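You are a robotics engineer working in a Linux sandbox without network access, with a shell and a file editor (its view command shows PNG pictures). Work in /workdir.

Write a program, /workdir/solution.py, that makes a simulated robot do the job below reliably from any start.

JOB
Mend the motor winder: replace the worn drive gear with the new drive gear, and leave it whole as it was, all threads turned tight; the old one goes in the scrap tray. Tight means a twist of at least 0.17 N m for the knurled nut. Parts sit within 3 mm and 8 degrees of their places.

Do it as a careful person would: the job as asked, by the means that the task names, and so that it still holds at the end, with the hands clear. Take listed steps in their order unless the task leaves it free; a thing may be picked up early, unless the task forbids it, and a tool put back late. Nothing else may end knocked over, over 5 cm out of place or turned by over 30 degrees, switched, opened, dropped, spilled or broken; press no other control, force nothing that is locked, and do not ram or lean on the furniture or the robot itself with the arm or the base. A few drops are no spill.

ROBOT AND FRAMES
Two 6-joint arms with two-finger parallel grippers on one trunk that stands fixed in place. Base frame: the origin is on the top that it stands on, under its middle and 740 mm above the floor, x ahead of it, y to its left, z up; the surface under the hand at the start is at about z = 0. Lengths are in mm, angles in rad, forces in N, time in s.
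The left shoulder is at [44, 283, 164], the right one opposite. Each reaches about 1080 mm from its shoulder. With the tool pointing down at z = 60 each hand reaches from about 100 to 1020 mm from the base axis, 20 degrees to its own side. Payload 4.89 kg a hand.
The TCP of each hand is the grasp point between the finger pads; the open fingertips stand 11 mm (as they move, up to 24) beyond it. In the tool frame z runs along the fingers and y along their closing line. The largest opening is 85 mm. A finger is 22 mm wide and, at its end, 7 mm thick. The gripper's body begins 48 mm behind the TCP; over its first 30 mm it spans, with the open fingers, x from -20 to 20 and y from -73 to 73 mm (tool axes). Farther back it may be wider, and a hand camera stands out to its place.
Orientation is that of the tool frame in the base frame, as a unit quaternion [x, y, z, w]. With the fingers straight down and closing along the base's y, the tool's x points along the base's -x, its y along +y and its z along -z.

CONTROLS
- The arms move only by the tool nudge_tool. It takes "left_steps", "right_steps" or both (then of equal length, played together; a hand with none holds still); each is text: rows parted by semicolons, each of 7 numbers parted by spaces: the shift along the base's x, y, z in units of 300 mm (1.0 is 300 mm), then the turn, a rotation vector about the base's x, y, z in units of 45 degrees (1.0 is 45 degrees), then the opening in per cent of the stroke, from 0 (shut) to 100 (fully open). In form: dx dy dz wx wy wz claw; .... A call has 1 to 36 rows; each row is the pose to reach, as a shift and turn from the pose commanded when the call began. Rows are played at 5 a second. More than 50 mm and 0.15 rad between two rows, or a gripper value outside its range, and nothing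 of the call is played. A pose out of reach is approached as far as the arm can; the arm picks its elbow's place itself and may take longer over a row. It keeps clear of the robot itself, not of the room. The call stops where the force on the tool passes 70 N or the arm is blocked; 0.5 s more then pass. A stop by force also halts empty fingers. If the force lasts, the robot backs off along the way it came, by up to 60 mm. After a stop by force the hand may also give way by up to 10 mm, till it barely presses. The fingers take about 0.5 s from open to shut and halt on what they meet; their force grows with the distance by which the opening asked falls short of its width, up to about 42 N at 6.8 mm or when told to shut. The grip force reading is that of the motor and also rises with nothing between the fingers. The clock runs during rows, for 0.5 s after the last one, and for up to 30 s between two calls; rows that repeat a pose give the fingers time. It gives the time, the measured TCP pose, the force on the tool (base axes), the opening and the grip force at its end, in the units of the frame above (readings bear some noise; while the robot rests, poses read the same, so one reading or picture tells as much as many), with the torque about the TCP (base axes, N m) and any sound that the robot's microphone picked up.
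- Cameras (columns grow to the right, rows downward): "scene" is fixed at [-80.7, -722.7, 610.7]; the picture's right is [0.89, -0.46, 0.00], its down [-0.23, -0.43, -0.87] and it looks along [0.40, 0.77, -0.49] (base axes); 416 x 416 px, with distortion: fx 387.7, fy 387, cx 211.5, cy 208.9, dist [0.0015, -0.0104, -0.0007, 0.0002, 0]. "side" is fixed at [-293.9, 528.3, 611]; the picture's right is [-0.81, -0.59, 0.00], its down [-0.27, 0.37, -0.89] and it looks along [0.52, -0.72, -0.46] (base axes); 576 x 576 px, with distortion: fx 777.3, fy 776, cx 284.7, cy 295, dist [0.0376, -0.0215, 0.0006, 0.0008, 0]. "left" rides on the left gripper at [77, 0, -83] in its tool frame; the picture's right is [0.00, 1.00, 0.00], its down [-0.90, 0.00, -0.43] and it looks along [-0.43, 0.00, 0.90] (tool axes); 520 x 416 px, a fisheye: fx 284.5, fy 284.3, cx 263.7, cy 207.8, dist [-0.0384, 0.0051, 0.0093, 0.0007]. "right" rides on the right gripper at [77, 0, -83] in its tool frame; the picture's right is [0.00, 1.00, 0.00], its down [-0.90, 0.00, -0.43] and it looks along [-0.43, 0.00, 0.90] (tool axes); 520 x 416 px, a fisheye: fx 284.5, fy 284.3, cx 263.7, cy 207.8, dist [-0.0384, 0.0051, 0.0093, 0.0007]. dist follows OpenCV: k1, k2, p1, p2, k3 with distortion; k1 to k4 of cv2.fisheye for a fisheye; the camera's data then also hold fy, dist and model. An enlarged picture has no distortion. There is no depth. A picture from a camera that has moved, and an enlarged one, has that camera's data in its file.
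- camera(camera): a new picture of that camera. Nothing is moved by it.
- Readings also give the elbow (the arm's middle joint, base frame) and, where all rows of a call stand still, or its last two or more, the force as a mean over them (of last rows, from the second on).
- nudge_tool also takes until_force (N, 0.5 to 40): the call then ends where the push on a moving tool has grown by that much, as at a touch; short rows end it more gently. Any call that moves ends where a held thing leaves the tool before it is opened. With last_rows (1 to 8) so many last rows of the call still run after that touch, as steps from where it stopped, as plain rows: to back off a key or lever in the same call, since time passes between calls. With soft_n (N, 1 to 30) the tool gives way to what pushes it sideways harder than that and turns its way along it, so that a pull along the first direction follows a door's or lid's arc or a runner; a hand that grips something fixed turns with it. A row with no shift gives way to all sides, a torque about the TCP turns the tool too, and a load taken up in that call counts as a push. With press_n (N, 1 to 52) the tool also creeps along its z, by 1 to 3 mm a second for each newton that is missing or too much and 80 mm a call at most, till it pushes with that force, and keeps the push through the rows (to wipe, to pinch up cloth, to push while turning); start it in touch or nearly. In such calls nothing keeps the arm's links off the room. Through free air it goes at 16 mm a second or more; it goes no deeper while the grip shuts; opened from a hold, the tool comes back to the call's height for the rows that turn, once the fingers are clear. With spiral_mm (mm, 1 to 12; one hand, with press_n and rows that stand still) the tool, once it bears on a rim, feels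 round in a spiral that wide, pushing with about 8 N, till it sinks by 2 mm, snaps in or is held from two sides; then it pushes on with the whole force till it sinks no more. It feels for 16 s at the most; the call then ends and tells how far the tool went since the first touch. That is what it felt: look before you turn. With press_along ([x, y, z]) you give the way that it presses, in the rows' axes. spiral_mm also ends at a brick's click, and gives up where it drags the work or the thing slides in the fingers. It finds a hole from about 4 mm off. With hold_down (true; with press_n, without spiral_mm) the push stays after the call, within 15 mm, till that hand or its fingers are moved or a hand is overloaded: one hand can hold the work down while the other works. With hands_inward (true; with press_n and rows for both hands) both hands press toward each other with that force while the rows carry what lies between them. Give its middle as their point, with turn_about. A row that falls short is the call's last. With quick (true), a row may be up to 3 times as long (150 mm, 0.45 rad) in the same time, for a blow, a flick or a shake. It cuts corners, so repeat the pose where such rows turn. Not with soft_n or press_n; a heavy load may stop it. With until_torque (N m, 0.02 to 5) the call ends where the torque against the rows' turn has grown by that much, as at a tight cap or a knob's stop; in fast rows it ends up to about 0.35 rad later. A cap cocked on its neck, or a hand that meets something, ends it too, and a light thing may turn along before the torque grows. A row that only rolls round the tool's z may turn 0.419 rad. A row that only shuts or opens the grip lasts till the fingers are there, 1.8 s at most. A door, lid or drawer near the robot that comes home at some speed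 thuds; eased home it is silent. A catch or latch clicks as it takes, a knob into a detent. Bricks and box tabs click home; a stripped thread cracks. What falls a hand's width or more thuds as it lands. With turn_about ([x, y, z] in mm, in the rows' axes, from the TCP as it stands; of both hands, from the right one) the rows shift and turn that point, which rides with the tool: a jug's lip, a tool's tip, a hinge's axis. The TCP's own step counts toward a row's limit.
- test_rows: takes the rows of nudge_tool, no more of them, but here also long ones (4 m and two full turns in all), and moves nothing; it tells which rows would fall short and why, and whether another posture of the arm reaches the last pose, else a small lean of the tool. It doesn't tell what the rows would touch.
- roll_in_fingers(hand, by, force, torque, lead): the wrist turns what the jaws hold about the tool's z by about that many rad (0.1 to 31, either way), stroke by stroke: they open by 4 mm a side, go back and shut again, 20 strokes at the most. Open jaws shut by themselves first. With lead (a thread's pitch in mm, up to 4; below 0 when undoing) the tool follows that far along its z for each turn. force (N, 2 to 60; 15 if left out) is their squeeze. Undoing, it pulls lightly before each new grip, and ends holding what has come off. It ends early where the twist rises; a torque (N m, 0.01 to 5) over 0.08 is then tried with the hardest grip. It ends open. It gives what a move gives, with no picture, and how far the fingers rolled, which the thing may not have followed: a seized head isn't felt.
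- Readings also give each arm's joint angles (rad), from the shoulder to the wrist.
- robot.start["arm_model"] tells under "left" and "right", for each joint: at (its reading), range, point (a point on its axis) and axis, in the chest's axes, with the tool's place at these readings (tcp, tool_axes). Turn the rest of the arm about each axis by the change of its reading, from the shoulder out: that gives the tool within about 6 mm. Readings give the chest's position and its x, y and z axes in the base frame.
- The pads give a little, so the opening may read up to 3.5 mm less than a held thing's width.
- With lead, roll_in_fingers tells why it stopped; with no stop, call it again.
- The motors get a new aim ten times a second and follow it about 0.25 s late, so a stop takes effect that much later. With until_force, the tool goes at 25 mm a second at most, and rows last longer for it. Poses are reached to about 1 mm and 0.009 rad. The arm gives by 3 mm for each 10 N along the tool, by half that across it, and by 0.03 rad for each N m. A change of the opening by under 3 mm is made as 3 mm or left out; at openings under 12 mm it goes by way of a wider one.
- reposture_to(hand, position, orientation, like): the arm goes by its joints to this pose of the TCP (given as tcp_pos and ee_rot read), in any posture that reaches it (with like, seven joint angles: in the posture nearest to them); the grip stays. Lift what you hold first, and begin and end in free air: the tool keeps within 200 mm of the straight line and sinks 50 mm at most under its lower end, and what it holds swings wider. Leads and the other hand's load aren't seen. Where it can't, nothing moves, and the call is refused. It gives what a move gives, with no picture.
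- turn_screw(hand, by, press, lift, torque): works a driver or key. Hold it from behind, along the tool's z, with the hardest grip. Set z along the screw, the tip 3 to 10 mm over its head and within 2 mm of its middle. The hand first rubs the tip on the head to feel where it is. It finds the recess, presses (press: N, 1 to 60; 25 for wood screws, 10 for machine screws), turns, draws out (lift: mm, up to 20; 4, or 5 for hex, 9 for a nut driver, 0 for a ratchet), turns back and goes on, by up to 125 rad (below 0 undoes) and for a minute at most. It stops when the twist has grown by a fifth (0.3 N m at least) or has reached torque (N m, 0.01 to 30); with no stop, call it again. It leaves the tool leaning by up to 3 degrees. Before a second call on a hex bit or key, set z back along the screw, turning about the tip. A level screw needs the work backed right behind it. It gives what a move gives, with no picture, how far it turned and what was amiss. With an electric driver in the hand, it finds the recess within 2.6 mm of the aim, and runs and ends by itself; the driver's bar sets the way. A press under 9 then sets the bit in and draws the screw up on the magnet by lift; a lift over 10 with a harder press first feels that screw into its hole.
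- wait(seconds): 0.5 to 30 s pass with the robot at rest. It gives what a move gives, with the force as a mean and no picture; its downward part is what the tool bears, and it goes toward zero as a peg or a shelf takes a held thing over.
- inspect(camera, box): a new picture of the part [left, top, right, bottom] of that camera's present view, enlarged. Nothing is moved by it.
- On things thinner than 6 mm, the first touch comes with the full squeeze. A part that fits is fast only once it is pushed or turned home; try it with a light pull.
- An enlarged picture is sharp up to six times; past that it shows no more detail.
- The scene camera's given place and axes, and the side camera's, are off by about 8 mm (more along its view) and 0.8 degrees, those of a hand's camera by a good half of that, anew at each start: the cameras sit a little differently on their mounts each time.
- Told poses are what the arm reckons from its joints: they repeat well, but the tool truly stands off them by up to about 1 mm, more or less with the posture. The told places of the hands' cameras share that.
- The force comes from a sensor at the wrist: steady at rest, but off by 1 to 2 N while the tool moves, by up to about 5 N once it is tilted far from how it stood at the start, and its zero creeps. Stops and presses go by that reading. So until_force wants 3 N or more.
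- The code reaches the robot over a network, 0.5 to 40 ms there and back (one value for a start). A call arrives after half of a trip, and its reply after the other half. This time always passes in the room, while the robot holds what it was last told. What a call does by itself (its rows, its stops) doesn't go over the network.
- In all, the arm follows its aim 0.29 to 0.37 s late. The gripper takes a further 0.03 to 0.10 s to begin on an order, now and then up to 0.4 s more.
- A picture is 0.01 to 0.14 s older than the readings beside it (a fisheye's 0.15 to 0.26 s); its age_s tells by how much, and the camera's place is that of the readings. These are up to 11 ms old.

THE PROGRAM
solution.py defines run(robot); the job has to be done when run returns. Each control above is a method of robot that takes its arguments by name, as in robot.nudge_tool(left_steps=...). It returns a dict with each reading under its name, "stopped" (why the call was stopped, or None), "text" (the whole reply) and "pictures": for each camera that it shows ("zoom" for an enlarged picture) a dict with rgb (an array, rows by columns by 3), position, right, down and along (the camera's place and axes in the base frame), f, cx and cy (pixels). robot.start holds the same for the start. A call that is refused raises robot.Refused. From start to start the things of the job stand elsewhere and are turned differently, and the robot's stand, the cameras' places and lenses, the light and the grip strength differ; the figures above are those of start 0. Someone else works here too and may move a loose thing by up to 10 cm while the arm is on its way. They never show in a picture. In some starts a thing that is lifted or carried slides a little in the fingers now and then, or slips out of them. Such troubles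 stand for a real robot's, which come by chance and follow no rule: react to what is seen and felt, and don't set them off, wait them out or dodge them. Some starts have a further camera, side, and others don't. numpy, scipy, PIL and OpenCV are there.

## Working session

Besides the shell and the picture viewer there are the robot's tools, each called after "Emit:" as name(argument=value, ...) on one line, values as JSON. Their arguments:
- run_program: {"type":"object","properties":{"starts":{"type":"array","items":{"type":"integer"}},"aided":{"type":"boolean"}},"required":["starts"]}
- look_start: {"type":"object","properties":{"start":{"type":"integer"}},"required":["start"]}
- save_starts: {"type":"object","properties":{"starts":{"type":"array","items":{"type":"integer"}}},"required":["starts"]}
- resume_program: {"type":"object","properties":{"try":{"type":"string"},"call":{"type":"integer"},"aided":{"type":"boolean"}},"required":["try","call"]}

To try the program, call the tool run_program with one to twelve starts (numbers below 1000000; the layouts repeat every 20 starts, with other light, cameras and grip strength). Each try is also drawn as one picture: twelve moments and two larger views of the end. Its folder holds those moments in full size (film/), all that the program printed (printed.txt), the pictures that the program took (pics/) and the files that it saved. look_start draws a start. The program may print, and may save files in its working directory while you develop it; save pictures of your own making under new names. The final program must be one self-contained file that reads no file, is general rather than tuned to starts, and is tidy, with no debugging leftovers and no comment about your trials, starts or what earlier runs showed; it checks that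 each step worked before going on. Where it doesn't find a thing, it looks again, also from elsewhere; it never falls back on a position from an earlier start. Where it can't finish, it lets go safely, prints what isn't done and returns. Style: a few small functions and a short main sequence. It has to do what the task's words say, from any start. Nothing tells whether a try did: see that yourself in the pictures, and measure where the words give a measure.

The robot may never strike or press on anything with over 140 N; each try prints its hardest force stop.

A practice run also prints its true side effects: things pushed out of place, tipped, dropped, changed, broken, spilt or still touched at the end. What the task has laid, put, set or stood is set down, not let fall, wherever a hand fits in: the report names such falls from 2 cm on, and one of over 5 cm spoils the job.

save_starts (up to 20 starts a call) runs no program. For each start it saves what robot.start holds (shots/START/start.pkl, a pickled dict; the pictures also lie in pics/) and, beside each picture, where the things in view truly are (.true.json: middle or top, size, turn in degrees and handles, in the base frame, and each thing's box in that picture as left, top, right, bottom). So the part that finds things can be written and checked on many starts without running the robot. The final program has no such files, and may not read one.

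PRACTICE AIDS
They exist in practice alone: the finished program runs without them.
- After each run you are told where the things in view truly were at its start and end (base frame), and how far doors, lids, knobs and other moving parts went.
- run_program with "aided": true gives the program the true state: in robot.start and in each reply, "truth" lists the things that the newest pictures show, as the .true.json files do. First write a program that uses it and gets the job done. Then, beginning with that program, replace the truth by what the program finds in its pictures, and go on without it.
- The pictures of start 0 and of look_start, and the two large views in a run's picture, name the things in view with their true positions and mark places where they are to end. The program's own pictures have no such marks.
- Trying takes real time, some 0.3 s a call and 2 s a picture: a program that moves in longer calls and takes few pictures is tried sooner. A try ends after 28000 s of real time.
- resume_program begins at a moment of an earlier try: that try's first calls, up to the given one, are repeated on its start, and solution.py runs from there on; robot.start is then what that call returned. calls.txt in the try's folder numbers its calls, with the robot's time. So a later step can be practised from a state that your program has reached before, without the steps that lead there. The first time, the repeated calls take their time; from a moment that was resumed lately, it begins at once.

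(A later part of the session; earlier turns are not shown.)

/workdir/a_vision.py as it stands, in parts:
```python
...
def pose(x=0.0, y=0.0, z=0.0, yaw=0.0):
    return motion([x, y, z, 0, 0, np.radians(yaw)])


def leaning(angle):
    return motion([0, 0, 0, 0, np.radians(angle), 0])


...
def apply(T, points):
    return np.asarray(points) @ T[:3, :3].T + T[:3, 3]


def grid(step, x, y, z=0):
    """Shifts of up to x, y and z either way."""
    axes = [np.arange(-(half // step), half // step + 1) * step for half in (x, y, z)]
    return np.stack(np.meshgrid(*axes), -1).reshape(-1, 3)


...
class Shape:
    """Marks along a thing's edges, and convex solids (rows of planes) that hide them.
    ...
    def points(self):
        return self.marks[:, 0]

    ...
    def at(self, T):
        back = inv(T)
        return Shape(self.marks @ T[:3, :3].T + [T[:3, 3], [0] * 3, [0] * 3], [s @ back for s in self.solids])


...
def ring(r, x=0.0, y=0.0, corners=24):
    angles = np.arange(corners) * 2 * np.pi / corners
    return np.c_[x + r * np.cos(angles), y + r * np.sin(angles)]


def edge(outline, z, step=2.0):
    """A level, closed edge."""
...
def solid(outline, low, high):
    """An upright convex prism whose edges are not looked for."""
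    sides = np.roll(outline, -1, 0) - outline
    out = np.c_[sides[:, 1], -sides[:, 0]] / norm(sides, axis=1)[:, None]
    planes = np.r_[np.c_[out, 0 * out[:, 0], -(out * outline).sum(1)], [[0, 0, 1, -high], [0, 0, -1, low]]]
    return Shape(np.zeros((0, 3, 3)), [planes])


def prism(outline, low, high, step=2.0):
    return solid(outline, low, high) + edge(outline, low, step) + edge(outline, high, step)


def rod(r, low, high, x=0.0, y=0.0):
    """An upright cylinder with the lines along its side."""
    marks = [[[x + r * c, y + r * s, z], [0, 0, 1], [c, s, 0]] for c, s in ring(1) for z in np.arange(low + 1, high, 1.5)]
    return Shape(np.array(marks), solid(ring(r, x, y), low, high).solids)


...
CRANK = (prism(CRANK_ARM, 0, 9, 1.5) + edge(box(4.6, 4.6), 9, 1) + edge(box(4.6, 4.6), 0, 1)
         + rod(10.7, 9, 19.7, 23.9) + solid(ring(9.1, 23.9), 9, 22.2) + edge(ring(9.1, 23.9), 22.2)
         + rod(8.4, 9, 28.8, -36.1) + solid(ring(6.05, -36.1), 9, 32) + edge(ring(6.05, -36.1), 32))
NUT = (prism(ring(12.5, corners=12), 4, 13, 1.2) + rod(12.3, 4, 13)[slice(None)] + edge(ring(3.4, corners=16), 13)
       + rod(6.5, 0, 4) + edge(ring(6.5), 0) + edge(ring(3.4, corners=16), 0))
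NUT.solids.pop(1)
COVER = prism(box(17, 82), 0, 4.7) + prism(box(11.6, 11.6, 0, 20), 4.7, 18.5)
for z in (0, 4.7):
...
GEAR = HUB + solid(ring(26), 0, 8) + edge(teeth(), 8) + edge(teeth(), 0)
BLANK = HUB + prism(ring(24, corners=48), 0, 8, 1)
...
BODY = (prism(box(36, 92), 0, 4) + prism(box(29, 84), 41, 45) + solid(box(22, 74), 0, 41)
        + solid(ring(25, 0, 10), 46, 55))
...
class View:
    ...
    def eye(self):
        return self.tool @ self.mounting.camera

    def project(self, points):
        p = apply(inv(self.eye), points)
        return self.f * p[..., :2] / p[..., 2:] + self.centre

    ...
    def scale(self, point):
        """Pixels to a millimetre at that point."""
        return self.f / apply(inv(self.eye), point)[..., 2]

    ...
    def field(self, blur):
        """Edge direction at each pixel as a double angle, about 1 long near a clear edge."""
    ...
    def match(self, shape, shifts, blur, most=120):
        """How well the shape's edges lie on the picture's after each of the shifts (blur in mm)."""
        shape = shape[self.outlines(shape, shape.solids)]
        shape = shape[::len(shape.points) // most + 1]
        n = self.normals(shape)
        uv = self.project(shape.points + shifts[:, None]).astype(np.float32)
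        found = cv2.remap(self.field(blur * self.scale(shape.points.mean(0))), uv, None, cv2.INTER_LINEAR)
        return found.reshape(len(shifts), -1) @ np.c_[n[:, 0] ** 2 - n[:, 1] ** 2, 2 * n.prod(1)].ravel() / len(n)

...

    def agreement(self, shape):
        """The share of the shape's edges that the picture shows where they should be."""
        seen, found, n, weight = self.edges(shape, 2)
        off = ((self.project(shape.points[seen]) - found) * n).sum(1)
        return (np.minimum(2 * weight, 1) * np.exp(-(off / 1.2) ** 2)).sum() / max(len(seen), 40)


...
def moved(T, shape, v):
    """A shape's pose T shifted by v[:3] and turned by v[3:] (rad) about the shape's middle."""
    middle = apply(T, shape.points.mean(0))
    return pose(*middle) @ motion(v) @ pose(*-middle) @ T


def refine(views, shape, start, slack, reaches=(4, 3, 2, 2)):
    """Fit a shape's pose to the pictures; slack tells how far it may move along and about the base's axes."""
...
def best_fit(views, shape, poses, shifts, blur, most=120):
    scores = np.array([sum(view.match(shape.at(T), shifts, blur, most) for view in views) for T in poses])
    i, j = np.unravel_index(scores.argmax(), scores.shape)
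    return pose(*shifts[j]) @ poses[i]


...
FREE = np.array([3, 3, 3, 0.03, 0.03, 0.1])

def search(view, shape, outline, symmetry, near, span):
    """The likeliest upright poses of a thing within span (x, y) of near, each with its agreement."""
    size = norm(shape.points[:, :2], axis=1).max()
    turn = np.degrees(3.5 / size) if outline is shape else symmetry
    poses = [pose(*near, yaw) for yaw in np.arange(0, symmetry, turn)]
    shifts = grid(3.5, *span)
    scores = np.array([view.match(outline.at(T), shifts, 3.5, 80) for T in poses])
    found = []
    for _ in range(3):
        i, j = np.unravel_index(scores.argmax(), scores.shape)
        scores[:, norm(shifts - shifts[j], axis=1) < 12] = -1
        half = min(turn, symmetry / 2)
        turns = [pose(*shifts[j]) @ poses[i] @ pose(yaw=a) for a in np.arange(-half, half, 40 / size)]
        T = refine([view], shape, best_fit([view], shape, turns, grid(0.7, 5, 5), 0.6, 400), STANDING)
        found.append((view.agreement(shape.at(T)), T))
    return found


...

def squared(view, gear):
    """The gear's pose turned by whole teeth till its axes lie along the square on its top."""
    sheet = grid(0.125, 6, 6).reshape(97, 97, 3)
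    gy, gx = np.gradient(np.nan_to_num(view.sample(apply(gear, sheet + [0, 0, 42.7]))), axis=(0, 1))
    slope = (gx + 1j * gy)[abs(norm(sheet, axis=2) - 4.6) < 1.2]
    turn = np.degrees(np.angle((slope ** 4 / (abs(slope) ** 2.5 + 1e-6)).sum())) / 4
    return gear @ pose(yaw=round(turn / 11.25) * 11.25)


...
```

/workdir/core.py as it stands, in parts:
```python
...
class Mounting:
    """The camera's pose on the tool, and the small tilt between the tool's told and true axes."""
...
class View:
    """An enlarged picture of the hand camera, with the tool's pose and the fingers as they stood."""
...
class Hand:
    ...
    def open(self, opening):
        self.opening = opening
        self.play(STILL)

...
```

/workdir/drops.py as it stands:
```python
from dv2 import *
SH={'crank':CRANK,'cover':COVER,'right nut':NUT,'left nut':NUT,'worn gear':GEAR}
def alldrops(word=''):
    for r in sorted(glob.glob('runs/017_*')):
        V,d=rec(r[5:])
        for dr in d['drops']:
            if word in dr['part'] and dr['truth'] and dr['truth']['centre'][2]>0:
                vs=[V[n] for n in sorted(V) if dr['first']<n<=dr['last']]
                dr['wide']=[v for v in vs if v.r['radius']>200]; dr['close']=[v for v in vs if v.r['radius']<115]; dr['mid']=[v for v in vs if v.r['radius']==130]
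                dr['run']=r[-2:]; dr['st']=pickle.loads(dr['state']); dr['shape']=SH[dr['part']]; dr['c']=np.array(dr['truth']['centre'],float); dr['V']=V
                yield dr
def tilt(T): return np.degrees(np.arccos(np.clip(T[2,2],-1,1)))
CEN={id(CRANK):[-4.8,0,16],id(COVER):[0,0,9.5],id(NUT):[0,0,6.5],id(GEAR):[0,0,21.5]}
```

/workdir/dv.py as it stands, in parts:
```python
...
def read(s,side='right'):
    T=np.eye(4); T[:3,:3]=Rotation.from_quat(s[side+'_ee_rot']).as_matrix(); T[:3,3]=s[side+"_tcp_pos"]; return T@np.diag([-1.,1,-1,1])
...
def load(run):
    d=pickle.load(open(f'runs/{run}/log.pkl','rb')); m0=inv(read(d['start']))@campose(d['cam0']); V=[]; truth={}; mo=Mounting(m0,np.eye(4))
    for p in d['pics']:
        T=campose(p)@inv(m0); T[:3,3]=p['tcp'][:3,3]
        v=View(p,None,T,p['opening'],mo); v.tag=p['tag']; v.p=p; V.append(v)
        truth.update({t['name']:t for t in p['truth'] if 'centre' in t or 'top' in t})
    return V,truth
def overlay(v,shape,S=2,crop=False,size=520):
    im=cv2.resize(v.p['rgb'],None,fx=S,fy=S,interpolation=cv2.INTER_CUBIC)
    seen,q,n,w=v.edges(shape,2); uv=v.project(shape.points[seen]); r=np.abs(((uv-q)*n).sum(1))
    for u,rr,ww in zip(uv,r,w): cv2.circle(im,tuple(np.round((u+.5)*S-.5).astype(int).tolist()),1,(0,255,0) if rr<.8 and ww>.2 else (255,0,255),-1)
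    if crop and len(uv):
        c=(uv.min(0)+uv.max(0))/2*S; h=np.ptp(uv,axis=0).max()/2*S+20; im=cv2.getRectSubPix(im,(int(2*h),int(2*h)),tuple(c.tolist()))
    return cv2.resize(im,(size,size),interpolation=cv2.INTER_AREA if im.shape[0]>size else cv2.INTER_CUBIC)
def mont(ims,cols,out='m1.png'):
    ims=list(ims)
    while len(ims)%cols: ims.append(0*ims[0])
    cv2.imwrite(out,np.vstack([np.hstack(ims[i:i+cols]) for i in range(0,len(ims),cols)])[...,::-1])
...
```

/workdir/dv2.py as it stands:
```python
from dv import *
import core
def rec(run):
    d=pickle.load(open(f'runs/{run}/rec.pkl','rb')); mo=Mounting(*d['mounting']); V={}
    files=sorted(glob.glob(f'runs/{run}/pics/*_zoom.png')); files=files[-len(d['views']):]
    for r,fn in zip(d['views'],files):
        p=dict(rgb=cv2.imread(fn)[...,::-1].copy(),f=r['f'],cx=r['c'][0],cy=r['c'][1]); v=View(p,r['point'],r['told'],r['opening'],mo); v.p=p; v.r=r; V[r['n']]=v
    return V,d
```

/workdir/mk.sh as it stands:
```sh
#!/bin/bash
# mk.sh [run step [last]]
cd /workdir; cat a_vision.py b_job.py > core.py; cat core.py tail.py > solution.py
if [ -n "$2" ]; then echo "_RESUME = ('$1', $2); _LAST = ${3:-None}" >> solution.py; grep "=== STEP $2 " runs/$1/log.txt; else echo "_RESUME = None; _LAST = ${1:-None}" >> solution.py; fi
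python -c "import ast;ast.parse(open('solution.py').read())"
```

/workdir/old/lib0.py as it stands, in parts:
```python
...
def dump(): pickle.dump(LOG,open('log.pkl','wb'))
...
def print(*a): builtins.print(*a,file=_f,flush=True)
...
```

View /workdir/m1.png

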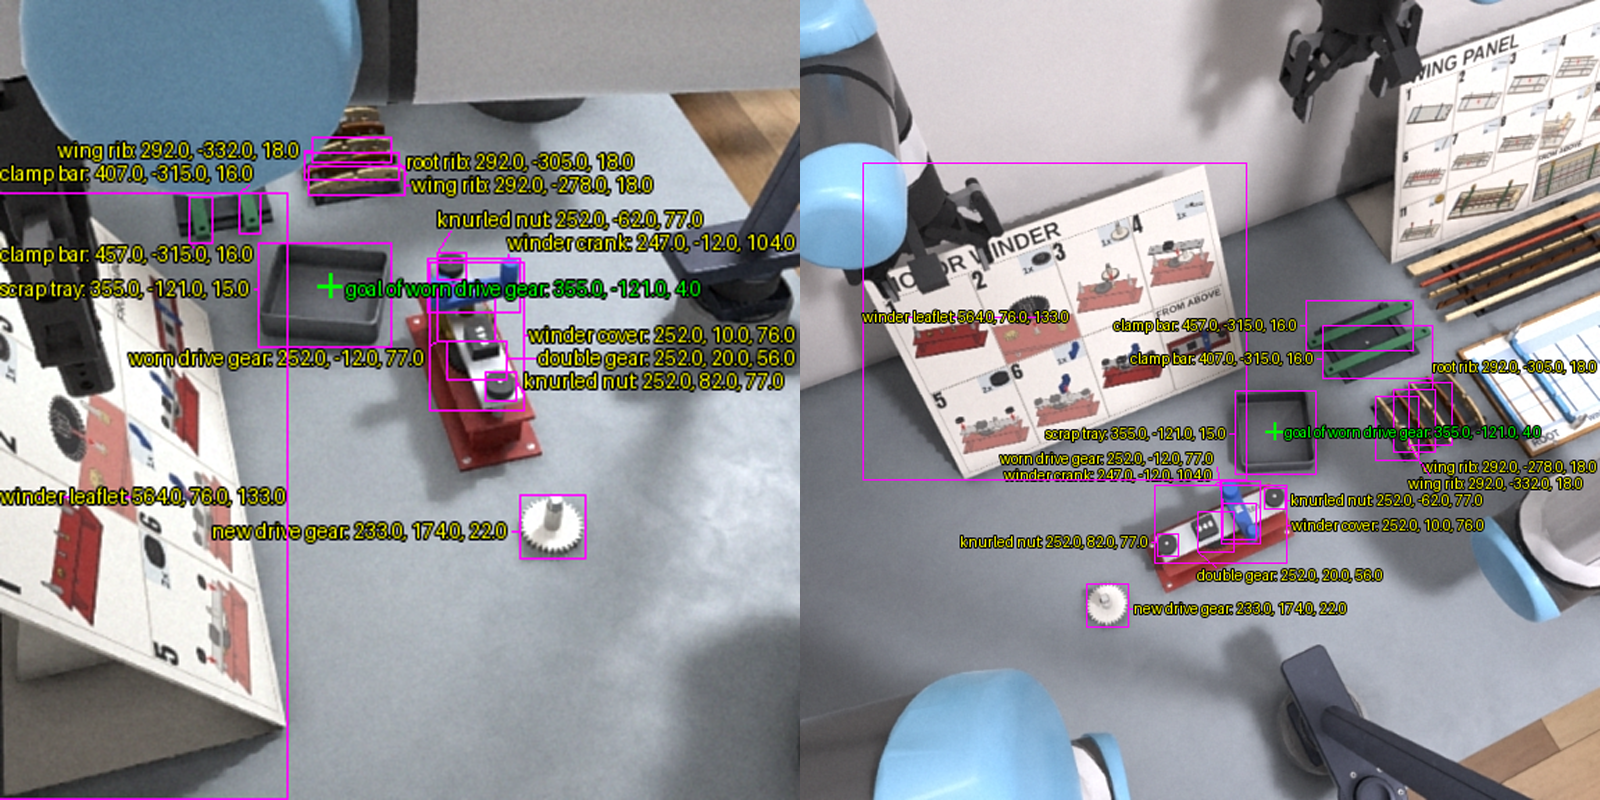

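```bash
cd /workdir && python - <<'E'
s=open('a_vision.py').read()
def rep(a,b):
    global s
    assert s.count(a)==1,(s.count(a),a)
    s=s.replace(a,b)
rep('''def rod(r, low, high, x=0.0, y=0.0):
    """An upright cylinder with the lines along its side."""
    marks = [[[x + r * c, y + r * s, z], [0, 0, 1], [c, s, 0]] for c, s in ring(1) for z in np.arange(low + 1, high, 1.5)]
    return Shape(np.array(marks), solid(ring(r, x, y), low, high).solids)
''','''def rod(r, low, high, x=0.0):
    """An upright cylinder with the lines along its side."""
    marks = [[[x + r * c, r * s, z], [0, 0, 1], [c, s, 0]] for c, s in ring(1) for z in np.arange(low + 1, high, 1.5)]
    return Shape(np.array(marks), solid(ring(r, x), low, high).solids)
''')
rep('''         + rod(10.7, 9, 19.7, 23.9) + solid(ring(9.1, 23.9), 9, 22.2) + edge(ring(9.1, 23.9), 22.2)
         + rod(8.4, 9, 28.8, -36.1) + solid(ring(6.05, -36.1), 9, 32) + edge(ring(6.05, -36.1), 32))
NUT = (prism(ring(12.5, corners=12), 4, 13, 1.2) + rod(12.3, 4, 13)[slice(None)] + edge(ring(3.4, corners=16), 13)
       + rod(6.5, 0, 4) + edge(ring(6.5), 0) + edge(ring(3.4, corners=16), 0))
NUT.solids.pop(1)
''','''         + rod(10.5, 9, 19.7, 23.9) + solid(ring(9.1, 23.9), 9, 22.2) + edge(ring(9.1, 23.9), 22.2)
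         + rod(8, 12.5, 28.8, -36.1) + solid(ring(6.05, -36.1), 9, 32) + edge(ring(6.05, -36.1), 32))
NUT = (prism(ring(12.5, corners=12), 4, 13, 1.2) + Shape(rod(12.3, 4, 13).marks, []) + edge(ring(3.4, corners=16), 13)
       + rod(6.5, 0, 4) + edge(ring(6.5), 0) + edge(ring(3.4, corners=16), 0))
''')
rep('''        uv = self.project(shape.points + shifts[:, None]).astype(np.float32)
        found =''','''        eye = self.eye
        x, y, z = np.float32(shifts @ eye[:3, :3]).T[..., None] + np.float32(apply(inv(eye), shape.points)).T[:, None]
        u, v = (np.float32(self.f) * w / z + np.float32(c) for w, c in zip((x, y), self.centre))
        found =''')
rep('''cv2.remap(self.field(blur * self.scale(shape.points.mean(0))), uv, None, cv2.INTER_LINEAR)
        return found.reshape(len(shifts), -1) @ np.c_[n[:, 0] ** 2 - n[:, 1] ** 2, 2 * n.prod(1)].ravel() / len(n)''',
'''cv2.remap(self.field(blur * self.scale(shape.points.mean(0))), u, v, cv2.INTER_LINEAR)
        wanted = np.float32(np.c_[n[:, 0] ** 2 - n[:, 1] ** 2, 2 * n.prod(1)])
        return found.reshape(len(shifts), -1) @ wanted.ravel() / len(n)''')
a=s.index('def search('); b=s.index('def squared(')
s=s[:a]+'''def agreement(views, shape):
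    """The share of the shape's edges that the pictures show where they should be."""
    hits = np.concatenate([view.hits(shape) for view in views])
    return hits.sum() / max(len(hits), 40 * len(views))


def search(views, shape, start, symmetry, shifts, count):
    """The likeliest rough poses of a shape among the start's turns about the vertical and the shifts."""
    turn = np.degrees(3.5 / norm(shape.points[:, :2], axis=1).max())
    poses = [moved(start, shape, [0, 0, 0, 0, 0, a]) for a in np.radians(np.arange(0, symmetry, turn))]
    scores = np.array([sum(view.match(shape.at(T), shifts, 3.5, 80) for view in views) for T in poses])
    for _ in range(count):
        i, j = np.unravel_index(scores.argmax(), scores.shape)
        scores[:, norm(shifts - shifts[j], axis=1) < 12] = -9
        yield pose(*shifts[j]) @ poses[i]


def settle(views, shape, T):
    """Climb from a rough pose to a good one, however the thing may be tilted."""
    radii = norm(np.cross((shape.points - shape.points.mean(0))[:, None], np.eye(3)), axis=2).max(0)
    for step in (3, 3, 3, 2, 2, 1.2, 1.2, 0.7):
        turns = [moved(T, shape, [0, 0, 0, *T[:3, :3] @ v]) for v in grid(1, 1, 1, 1) * 1.2 * step / radii]
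        T = best_fit(views, shape, turns, step * grid(1, 2, 2, 2), step)
    return T


def track(views, shape, guess, slack, span):
    """A thing's pose within the span and a few degrees of the guess, with its agreement."""
    size = norm(shape.points[:, :2], axis=1).max()
    turns = [guess @ pose(yaw=a) for a in np.arange(-5, 6) * 35 / size]
    T = refine(views, shape, best_fit(views, shape, turns, grid(0.5, span, span), 0.5, 300), slack, (6, 4, 3, 2))
    return agreement(views, shape.at(T)), T


'''+s[b:]
rep('''    def agreement(self, shape):
        """The share of the shape's edges that the picture shows where they should be."""
''','''    def hits(self, shape):
        """For each point in sight, from 0 to 1, whether the picture has an edge there."""
''')
rep("        return (np.minimum(2 * weight, 1) * np.exp(-(off / 1.2) ** 2)).sum() / max(len(seen), 40)","        return np.minimum(2 * weight, 1) * np.exp(-(off / 1.2) ** 2)")
open('a_vision.py','w').write(s)
E
./mk.sh; cat > t9.py <<'E'
from drops import *
import multiprocessing as mp
ROLL={id(CRANK):(pose(yaw=90),range(0,360,45),360),id(COVER):(pose(),(0,110,-110,180),360),id(NUT):(pose(),(0,90,180),30),id(GEAR):(pose(),(0,118),90)}
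def rests(sh):
    H,rolls,sym=ROLL[id(sh)]
    for r in rolls:
        T=leaning(r)@inv(H); p=apply(T,sh.points); yield pose(*-(p.min(0)+p.max(0))[:2]/2,-p[:,2].min())@T, (sym if r%180==0 else 360),r
def occl(dr):
    th=dr['st']['things']; W=th['winder'][0]; s=BODY.at(W)[:0]
    return s
def one(a):
    w,k=a; dr=list(alldrops(w))[k]; sh=dr['shape']; co=BLANK if sh is GEAR else sh
    G=pickle.load(open(f'gt_{w}.pkl','rb')).get((dr['run'],dr['last']))
    if G is None: return
    vs=dr['close']; t=time.process_time(); out=[]
    for v in vs: v.in_front+=occl(dr)
    near=dr['c']*[1,1,0]+[7,-9,0]
    for R,sym,r in rests(sh):
        for T in search(vs,co,pose(*near)@R,sym,grid(3.5,21,21,39)+[0,0,38.5],1):
            q,T=track(vs,sh,settle(vs,co,T),FREE,1)
            out.append((q,r,T))
    out.sort(key=lambda e:-e[0]); q,r,T=out[0]; c=CEN[id(sh)]
    print(w,dr['run'],dr['last'],'true tilt',dr['truth']['tilt'],'got %.0f'%tilt(T),'off',(apply(T,c)-dr['c']).round(),'axis %.0f'%np.degrees(np.arccos(min(1,T[:3,2]@G[:3,2]))),' '.join('%d:%.2f(%.0f,%.0f)'%(r,q,tilt(T),apply(T,sh.points)[:,2].min()) for q,r,T in out[:3]),'t%.0f'%(time.process_time()-t),flush=True)
if __name__=='__main__':
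    mp.Pool(2).map(one,[(w,k) for w in sys.argv[1:] for k in range(len(list(alldrops(w))))],1)
E
OMP_NUM_THREADS=1 timeout 570 python t9.py nut gear
```

```text
bash:  5237 Killed                     OMP_NUM_THREADS=1 timeout 570 python t9.py nut gear
```

```bash
cd /workdir && pkill -f t9.py; free -g | head -2; mkdir -p /tmp/dr && cat > mkdr.py <<'E'
from drops import *
for dr in alldrops(''):
    w=dr['part'].split()[-1]; G=pickle.load(open(f'gt_{w}.pkl','rb')).get((dr['run'],dr['last']))
    o={k:[(v.p,v.r) for v in dr[k]] for k in('wide','mid','close')}
    o.update(w=w,name='%s %s %d'%(w,dr['run'],dr['last']),part=dr['part'],G=G,c=dr['c'],truth=dr['truth'],st=dr['st'])
    pickle.dump(o,open('/tmp/dr/%s_%s_%03d.pkl'%(w,dr['run'],dr['last']),'wb'))
E
python mkdr.py; cat >> drops.py <<'E'
def one_drop(fn):
    o=pickle.load(open(fn,'rb')); mo=Mounting(*o['st']['mounting'])
    for k in('wide','mid','close'):
        L=[]
        for p,r in o[k]: v=View(p,r['point'],r['told'],r['opening'],mo); v.p=p; v.r=r; L.append(v)
        o[k]=L
    o['shape']=SH[o['part']]; return o
def files(words): return [f for w in words for f in sorted(glob.glob(f'/tmp/dr/{w}*.pkl'))]
E
python - <<'E'
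s=open('/workdir/t9.py').read()
s=s.replace("w,k=a; dr=list(alldrops(w))[k];","dr=one_drop(a);").replace("G=pickle.load(open(f'gt_{w}.pkl','rb')).get((dr['run'],dr['last']))","G=dr['G']").replace("print(w,dr['run'],dr['last'],","print(dr['name'],").replace("[(w,k) for w in sys.argv[1:] for k in range(len(list(alldrops(w))))]","files(sys.argv[1:])")
open('/workdir/t9.py','w').write(s)
E
OMP_NUM_THREADS=1 timeout 500 python t9.py nut gear
```

```text
               total        used        free      shared  buff/cache   available
Mem:               3           2           1           0           0           1
nut 40 220 true tilt 180 got 179 off [1. 0. 0.] axis 0 180:0.72(179,1) 0:0.43(15,-3) 90:0.19(81,-12) t2
nut 40 144 true tilt 180 got 180 off [ 1.  1. -0.] axis 0 180:0.67(180,0) 0:0.59(0,-4) 90:0.18(96,-2) t3
nut 41 271 true tilt 180 got 180 off [-1. -0.  1.] axis 0 180:0.66(180,1) 0:0.58(0,-3) 90:0.10(87,1) t3
nut 42 138 true tilt 0 got 1 off [-0. -0. -0.] axis 1 0:0.67(1,0) 180:0.48(180,4) 90:0.29(84,13) t3
nut 42 183 true tilt 90 got 15 off [-2. -2. -4.] axis 75 90:0.20(15,-0) 0:0.19(17,-2) 180:0.16(172,3) t3
nut 42 256 true tilt 0 got 0 off [-1. -0.  0.] axis 0 0:0.71(0,1) 180:0.49(180,4) 90:0.26(93,-5) t3
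nut 43 138 true tilt 90 got 79 off [  9. -29. -10.] axis 102 90:0.23(79,-10) 0:0.23(4,3) 180:0.21(165,5) t3
nut 43 220 true tilt 180 got 179 off [-1.  0.  1.] axis 0 180:0.56(179,1) 0:0.47(1,-3) 90:0.33(84,-0) t3
nut 45 156 true tilt 180 got 180 off [-0.  1. -0.] axis 0 180:0.64(180,0) 90:0.64(180,0) 0:0.56(1,-4) t3
nut 45 235 true tilt 180 got 180 off [ 0.  1. -0.] axis 0 180:0.57(180,0) 0:0.48(2,-4) 90:0.15(69,-15) t3
nut 46 147 true tilt 0 got 0 off [-0.  1. -0.] axis 0 0:0.72(0,71) 180:0.52(180,75) 90:0.22(71,73) t3
nut 46 226 true tilt 90 got 172 off [ 1.  5. -1.] axis 83 180:0.18(172,3) 0:0.18(10,-1) 90:0.15(95,-1) t3
nut 48 205 true tilt 0 got 0 off [-0.  0.  0.] axis 0 0:0.79(0,1) 180:0.56(180,5) 90:0.10(87,-2) t3
nut 48 250 true tilt 90 got 76 off [ 31. -12.  -7.] axis 63 90:0.28(76,-8) 0:0.22(20,-3) 180:0.16(150,-6) t3
nut 50 144 true tilt 90 got 85 off [ 24.  -3. -15.] axis 175 90:0.34(85,-16) 0:0.20(34,-1) 180:0.18(151,1) t3
nut 50 229 true tilt 0 got 180 off [-0. -0.  5.] axis 179 180:0.57(180,6) 0:0.35(24,-0) 90:0.33(84,2) t3
nut 53 144 true tilt 180 got 180 off [-0.  1.  0.] axis 0 180:0.61(180,1) 0:0.35(14,-4) 90:0.18(89,-4) t3
nut 53 223 true tilt 0 got 1 off [ 0.  1. -0.] axis 1 0:0.68(1,0) 180:0.25(156,-4) 90:0.13(95,-5) t3
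nut 53 265 true tilt 180 got 180 off [-1.  0. -0.] axis 0 180:0.76(180,0) 90:0.76(180,0) 0:0.66(0,-4) t2
nut 55 159 true tilt 0 got 0 off [1. 0. 0.] axis 0 0:0.77(0,72) 180:0.55(180,76) 90:0.24(78,49) t3
nut 55 238 true tilt 180 got 180 off [0. 0. 0.] axis 0 180:0.60(180,1) 0:0.53(0,-3) 90:0.46(96,-14) t3
nut 57 144 true tilt 0 got 0 off [-1.  0. -0.] axis 0 0:0.78(0,71) 180:0.56(180,75) 90:0.15(77,-2) t3
nut 57 217 true tilt 22 got 14 off [-1.  1. -2.] axis 8 0:0.56(14,-1) 180:0.41(169,1) 90:0.25(89,6) t3
nut 59 144 true tilt 0 got 1 off [ 0. -0. -0.] axis 0 0:0.64(1,71) 180:0.47(179,75) 90:0.19(82,47) t3
nut 59 223 true tilt 0 got 1 off [ 0. -0. -0.] axis 1 0:0.56(1,-0) 180:0.39(179,4) 90:0.07(94,-13) t3
nut 59 265 true tilt 180 got 179 off [ 0. -0. -1.] axis 1 180:0.44(179,-0) 0:0.33(10,-4) 90:0.08(92,10) t3
gear 40 306 true tilt 114 got 113 off [1. 0. 0.] axis 0 118:0.64(113,0) 0:0.21(20,23) t4
gear 41 351 true tilt 137 got 143 off [ 0.  0. -3.] axis 6 118:0.22(143,48) 0:0.12(11,75) t3
gear 42 362 true tilt 97 got 97 off [-1. -1.  0.] axis 0 118:0.53(97,-0) 0:0.13(14,18) t3
gear 43 306 true tilt 114 got 114 off [-0.  1.  1.] axis 0 118:0.74(114,0) 0:0.15(9,5) t3
gear 45 315 true tilt 120 got 106 off [ 1. 18. 22.] axis 94 118:0.27(106,17) 0:0.16(3,7) t4
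gear 46 300 true tilt 121 got 121 off [-0.  1.  0.] axis 0 118:0.71(121,-0) 0:0.17(6,-2) t3
gear 48 324 true tilt 0 got 8 off [-0.  3. -0.] axis 12 0:0.23(8,-3) 118:0.12(114,48) t4
gear 48 366 true tilt 122 got 122 off [0. 0. 1.] axis 0 118:0.65(122,-1) 0:0.19(14,-8) t3
gear 50 360 true tilt 113 got 113 off [0. 0. 1.] axis 0 118:0.75(113,1) 0:0.16(8,40) t4
gear 53 345 true tilt 118 got 118 off [0. 0. 0.] axis 0 118:0.70(118,-0) 0:0.17(22,-3) t3
gear 55 312 true tilt 26 got 115 off [-7. -3. 39.] axis 96 118:0.29(115,52) 0:0.16(4,-7) t4
gear 57 297 true tilt 113 got 113 off [-1. -0.  1.] axis 0 118:0.75(113,1) 0:0.18(22,26) t4
```

```bash
cd /workdir && python - <<'E'
s=open('a_vision.py').read()
a=s.index('def search('); b=s.index('def settle(')
s=s[:a]+'''def search(views, shape, start, symmetry, span, count):
    """The likeliest rough poses of a shape, turned about the vertical and shifted within the span."""
    size = norm(shape.points[:, :2], axis=1).max()
    step = np.clip(size / 14, 2, 3.5)
    poses = [moved(start, shape, [0, 0, 0, 0, 0, a]) for a in np.arange(0, np.radians(symmetry), step / size)]
    shifts = grid(step, *span)
    scores = np.array([sum(view.match(shape.at(T), shifts, step, 80) for view in views) for T in poses])
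    for _ in range(count):
        i, j = np.unravel_index(scores.argmax(), scores.shape)
        scores[:, norm(shifts - shifts[j], axis=1) < 12] = -9
        yield pose(*shifts[j]) @ poses[i]


'''+s[b:]
s=s.replace("for step in (3, 3, 3, 2, 2, 1.2, 1.2, 0.7):","for step in np.array([1, 1, 1, 0.7, 0.7, 0.4, 0.4, 0.25]) * np.clip(radii.max() / 14, 1.5, 3.5):")
open('a_vision.py','w').write(s)
s=open('t9.py').read()
s=s.replace("pose(*near)@R,sym,grid(3.5,21,21,39)+[0,0,38.5],1)","pose(*near)@pose(z=38)@R,sym,(21,21,39),2)")
s=s.replace("    print(dr['name']","    ok=norm(apply(T,c)-dr['c'])<3 and abs(tilt(T)-dr['truth']['tilt'])<6\n    if not ok or q<.45: pickle.dump(T,open(a.replace('/dr/','/bad_'),'wb'))\n    print('ok ' if ok else 'BAD',dr['name']")
open('t9.py','w').write(s)
E
./mk.sh; rm -f /tmp/bad_*; OMP_NUM_THREADS=1 timeout 570 python t9.py nut gear > /tmp/o.txt; grep -c ok /tmp/o.txt; grep -E "BAD|tilt (90|22|26|137)" /tmp/o.txt
```

```text
34
ok  nut 42 183 true tilt 90 got 90 off [-1.  1. -0.] axis 0 90:0.65(90,-1) 90:0.61(90,-1) 0:0.22(25,-1) t8
ok  nut 43 138 true tilt 90 got 90 off [0. 1. 0.] axis 0 90:0.87(90,0) 0:0.24(16,3) 90:0.24(98,-7) t7
ok  nut 46 226 true tilt 90 got 90 off [0. 0. 0.] axis 0 90:0.58(90,0) 90:0.20(87,-14) 0:0.20(13,-1) t7
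BAD nut 48 250 true tilt 90 got 76 off [ 31. -15.  -7.] axis 64 90:0.30(76,-8) 90:0.30(76,-8) 0:0.21(16,2) t8
ok  nut 50 144 true tilt 90 got 90 off [ 0. -0.  1.] axis 0 90:0.75(90,0) 90:0.27(96,-15) 0:0.22(16,-2) t8
ok  nut 57 217 true tilt 22 got 22 off [-1.  1. -0.] axis 0 0:0.72(22,0) 0:0.72(22,0) 180:0.44(166,2) t7
BAD gear 41 351 true tilt 137 got 131 off [-0.  3.  0.] axis 13 118:0.26(131,54) 118:0.23(132,54) 0:0.13(6,76) t13
BAD gear 48 324 true tilt 0 got 9 off [ 2.  0. -0.] axis 6 0:0.25(9,-3) 0:0.22(8,-3) 118:0.13(110,46) t13
BAD gear 55 312 true tilt 26 got 115 off [-7. -2. 40.] axis 96 118:0.28(115,52) 0:0.18(5,-0) 118:0.17(98,6) t14
```

```bash
cd /workdir && (OMP_NUM_THREADS=1 timeout 1500 python t9.py crank cover > /tmp/o2.txt &) ; cat > t10.py <<'E'
from drops import *
ims=[]
for f in sorted(glob.glob('/tmp/bad_*')):
    if not any(w in f for w in sys.argv[1:]): continue
    dr=one_drop(f.replace('/bad_','/dr/')); T=pickle.load(open(f,'rb')); print(f)
    ims+=[overlay(v,dr['shape'].at(T),S=2,size=400) for v in dr['close'][:3]]
    while len(ims)%3: ims.append(0*ims[0])
mont(ims[:15],3)
E
python t10.py nut gear
```

```text
/tmp/bad_gear_41_351.pkl
/tmp/bad_gear_45_315.pkl
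/tmp/bad_gear_48_324.pkl
/tmp/bad_gear_55_312.pkl
/tmp/bad_nut_48_250.pkl
/tmp/bad_nut_59_265.pkl
```

View /workdir/m1.png

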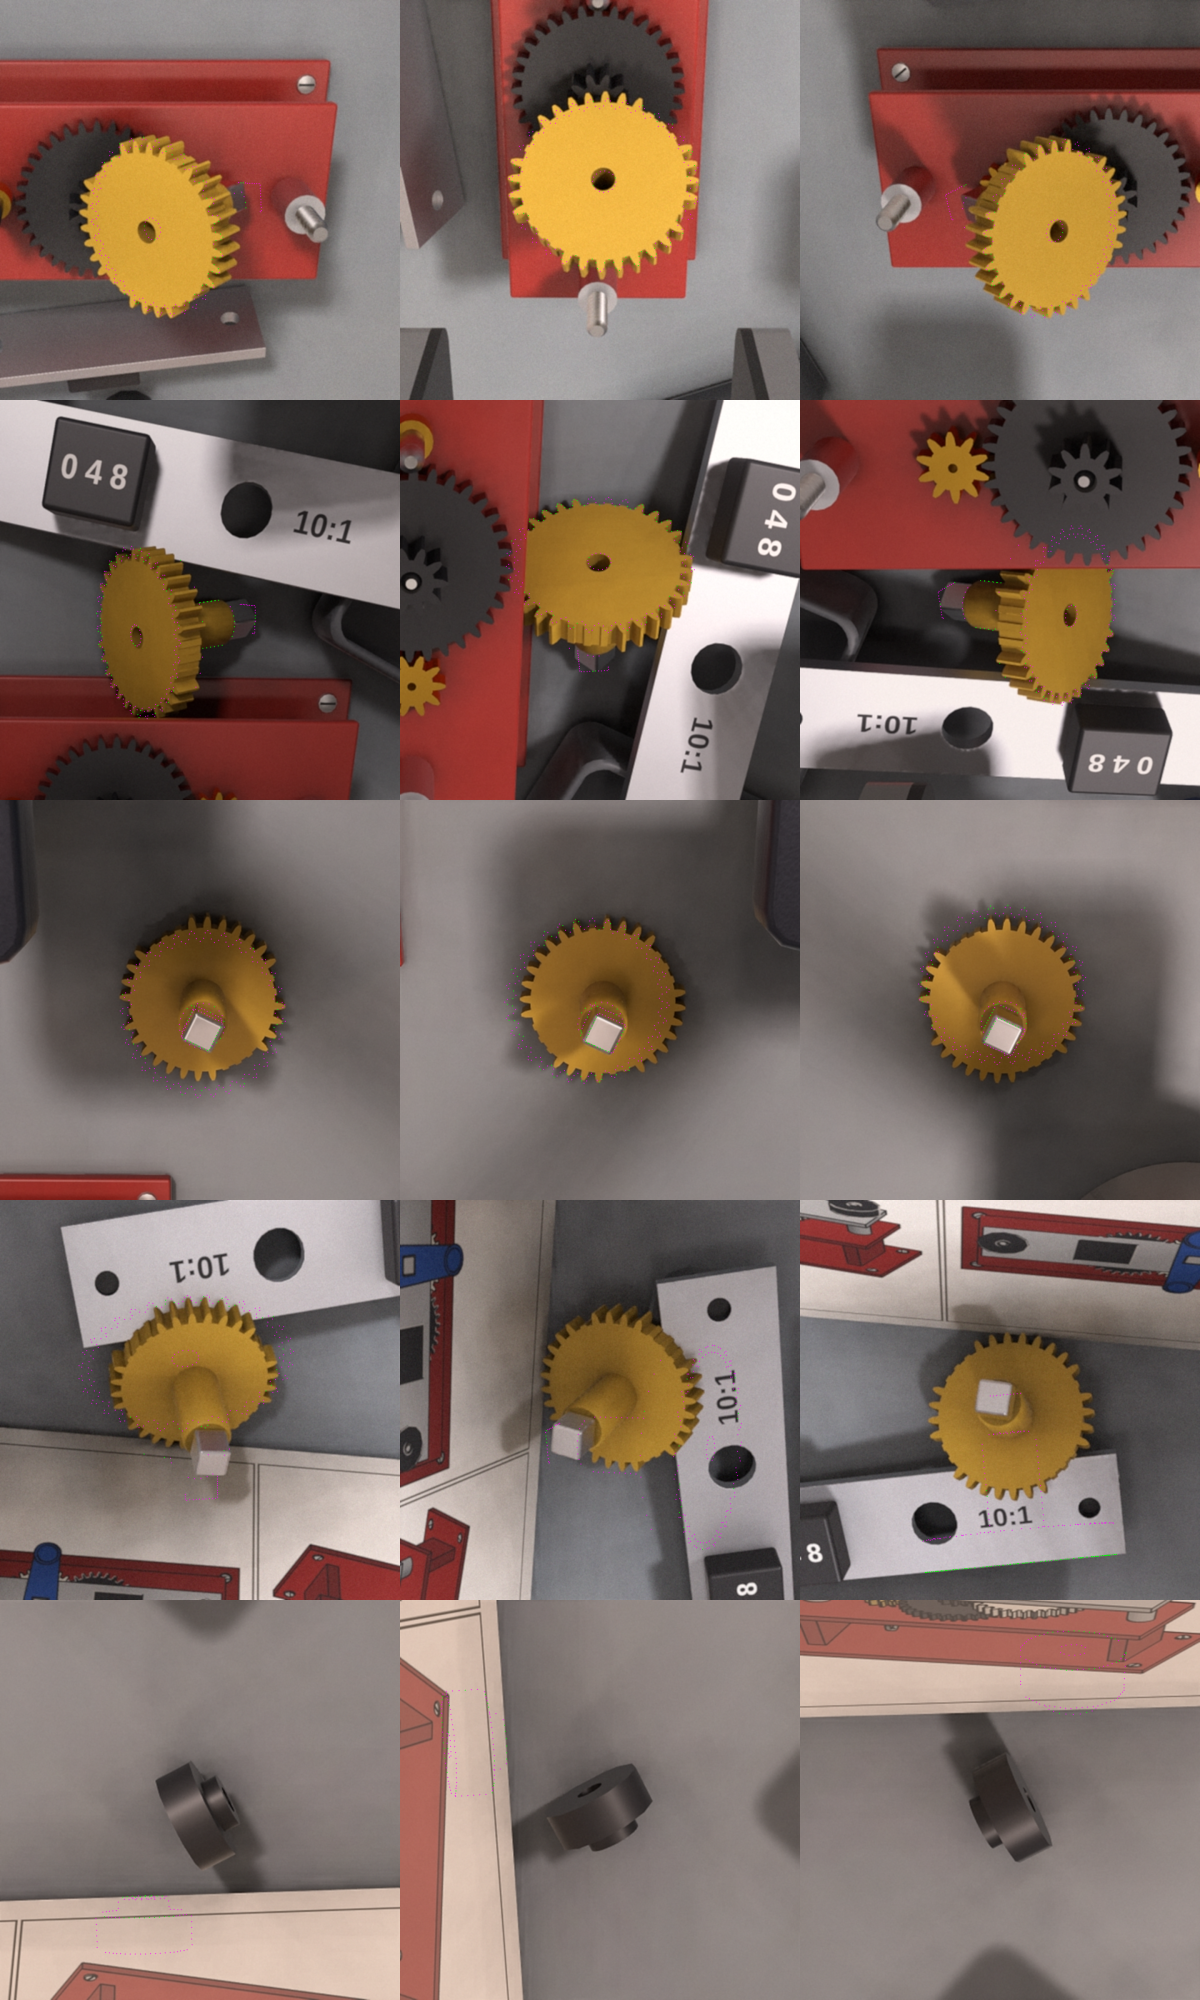

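```bash
cd /workdir && sleep 420; cat /tmp/o2.txt | cut -c1-150
```

```text
ok  crank 41 65 true tilt 180 got 178 off [-0. -0.  1.] axis 0 225:0.79(178,48) 180:0.79(178,48) 135:0.79(178,48) t32
ok  crank 40 65 true tilt 126 got 126 off [-0.  1. -0.] axis 0 225:0.75(126,59) 225:0.75(126,59) 270:0.38(92,60) t34
ok  crank 43 59 true tilt 161 got 161 off [0. 1. 1.] axis 1 180:0.79(161,0) 135:0.79(161,0) 225:0.79(161,0) t29
ok  crank 42 59 true tilt 90 got 90 off [-1. -1. -0.] axis 7 90:0.82(90,0) 90:0.82(90,0) 45:0.56(103,-5) t31
ok  crank 45 59 true tilt 0 got 1 off [-0.  0.  0.] axis 0 0:0.81(1,-0) 45:0.81(1,-0) 315:0.81(1,-0) t27
ok  crank 46 65 true tilt 18 got 18 off [ 0. -0.  1.] axis 0 315:0.87(18,0) 0:0.86(18,0) 0:0.86(18,0) t28
ok  crank 48 59 true tilt 90 got 90 off [ 0.  1. -0.] axis 0 225:0.74(90,0) 225:0.74(90,0) 270:0.74(90,0) t27
ok  crank 50 65 true tilt 90 got 90 off [-1.  1.  1.] axis 0 135:0.85(90,1) 45:0.85(90,1) 90:0.85(90,1) t27
ok  crank 53 59 true tilt 90 got 90 off [-0.  1. -0.] axis 0 45:0.70(90,0) 90:0.70(90,-0) 135:0.70(90,-0) t28
ok  crank 55 59 true tilt 0 got 1 off [1. 0. 0.] axis 0 0:0.85(1,-0) 45:0.85(1,-0) 0:0.84(1,-0) t29
ok  crank 57 59 true tilt 90 got 90 off [ 0.  0. -0.] axis 0 225:0.83(90,0) 315:0.83(90,0) 270:0.83(90,0) t37
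ok  crank 59 59 true tilt 90 got 90 off [ 0. -0. -1.] axis 0 315:0.75(90,-1) 315:0.75(90,-1) 270:0.75(90,-1) t38
BAD cover 40 263 true tilt 110 got 70 off [-13.  -2.   4.] axis 37 0:0.64(70,-0) -110:0.58(107,-1) 110:0.58(107,-1) t20
BAD cover 41 308 true tilt 110 got 91 off [-8. -3.  1.] axis 161 -110:0.64(91,-1) -110:0.63(89,-1) 110:0.63(89,-1) t20
BAD cover 42 312 true tilt 0 got 180 off [ -0.   0. -15.] axis 180 180:0.84(180,-14) 0:0.83(0,0) 0:0.83(0,0) t19
ok  cover 43 263 true tilt 15 got 14 off [-0.  1.  1.] axis 0 0:0.71(14,6) 0:0.71(14,6) 180:0.44(177,27) t20
BAD cover 45 272 true tilt 13 got 168 off [  1.   3. -14.] axis 180 180:0.81(168,-3) 180:0.81(168,-3) 0:0.77(12,-0) t20
BAD cover 46 263 true tilt 6 got 174 off [  2.   1. -14.] axis 180 180:0.85(174,-9) 0:0.82(6,0) 0:0.82(6,0) t21
ok  cover 48 287 true tilt 110 got 110 off [-0. -0. -1.] axis 0 -110:0.69(110,-0) 110:0.68(89,-2) 110:0.68(89,-2) t19
BAD cover 50 275 true tilt 0 got 180 off [ -0.   0. -15.] axis 180 180:0.82(180,-14) 0:0.79(0,0) 0:0.79(0,0) t20
BAD cover 50 317 true tilt 110 got 101 off [-12.   6.   1.] axis 0 110:0.71(101,-1) 110:0.71(101,-1) -110:0.68(101,1) t19
BAD cover 53 302 true tilt 110 got 105 off [ 14.  -1. -10.] axis 0 -110:0.50(105,-23) 180:0.36(150,-29) -110:0.29(92,-11) t19
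BAD cover 55 275 true tilt 5 got 175 off [  1.  -1. -14.] axis 180 180:0.78(175,-8) 180:0.78(175,-8) 0:0.76(5,1) t19
BAD cover 57 254 true tilt 110 got 92 off [ 5. -1.  1.] axis 18 -110:0.69(92,-0) 110:0.68(92,-1) -110:0.67(87,-1) t18
BAD cover 59 308 true tilt 10 got 170 off [ -2.   0. -15.] axis 180 180:0.86(170,-13) 0:0.83(9,-0) 0:0.83(9,-0) t17
```

```bash
cd /workdir && cat > t10.py <<'E'
from drops import *
ims=[]
for f in files(sys.argv[1:]):
    dr=one_drop(f); b=f.replace('/dr/','/bad_'); T=pickle.load(open(b,'rb')) if glob.glob(b) else dr['G']; print(f)
    ims+=[overlay(v,dr['shape'].at(T),S=1,size=520) for v in dr['close'][:3]]
    while len(ims)%3: ims.append(0*ims[0])
mont(ims[:15],3)
E
python t10.py cover_48 cover_50_3 cover_53
```

```text
/tmp/dr/cover_48_287.pkl
/tmp/dr/cover_50_317.pkl
/tmp/dr/cover_53_302.pkl
```

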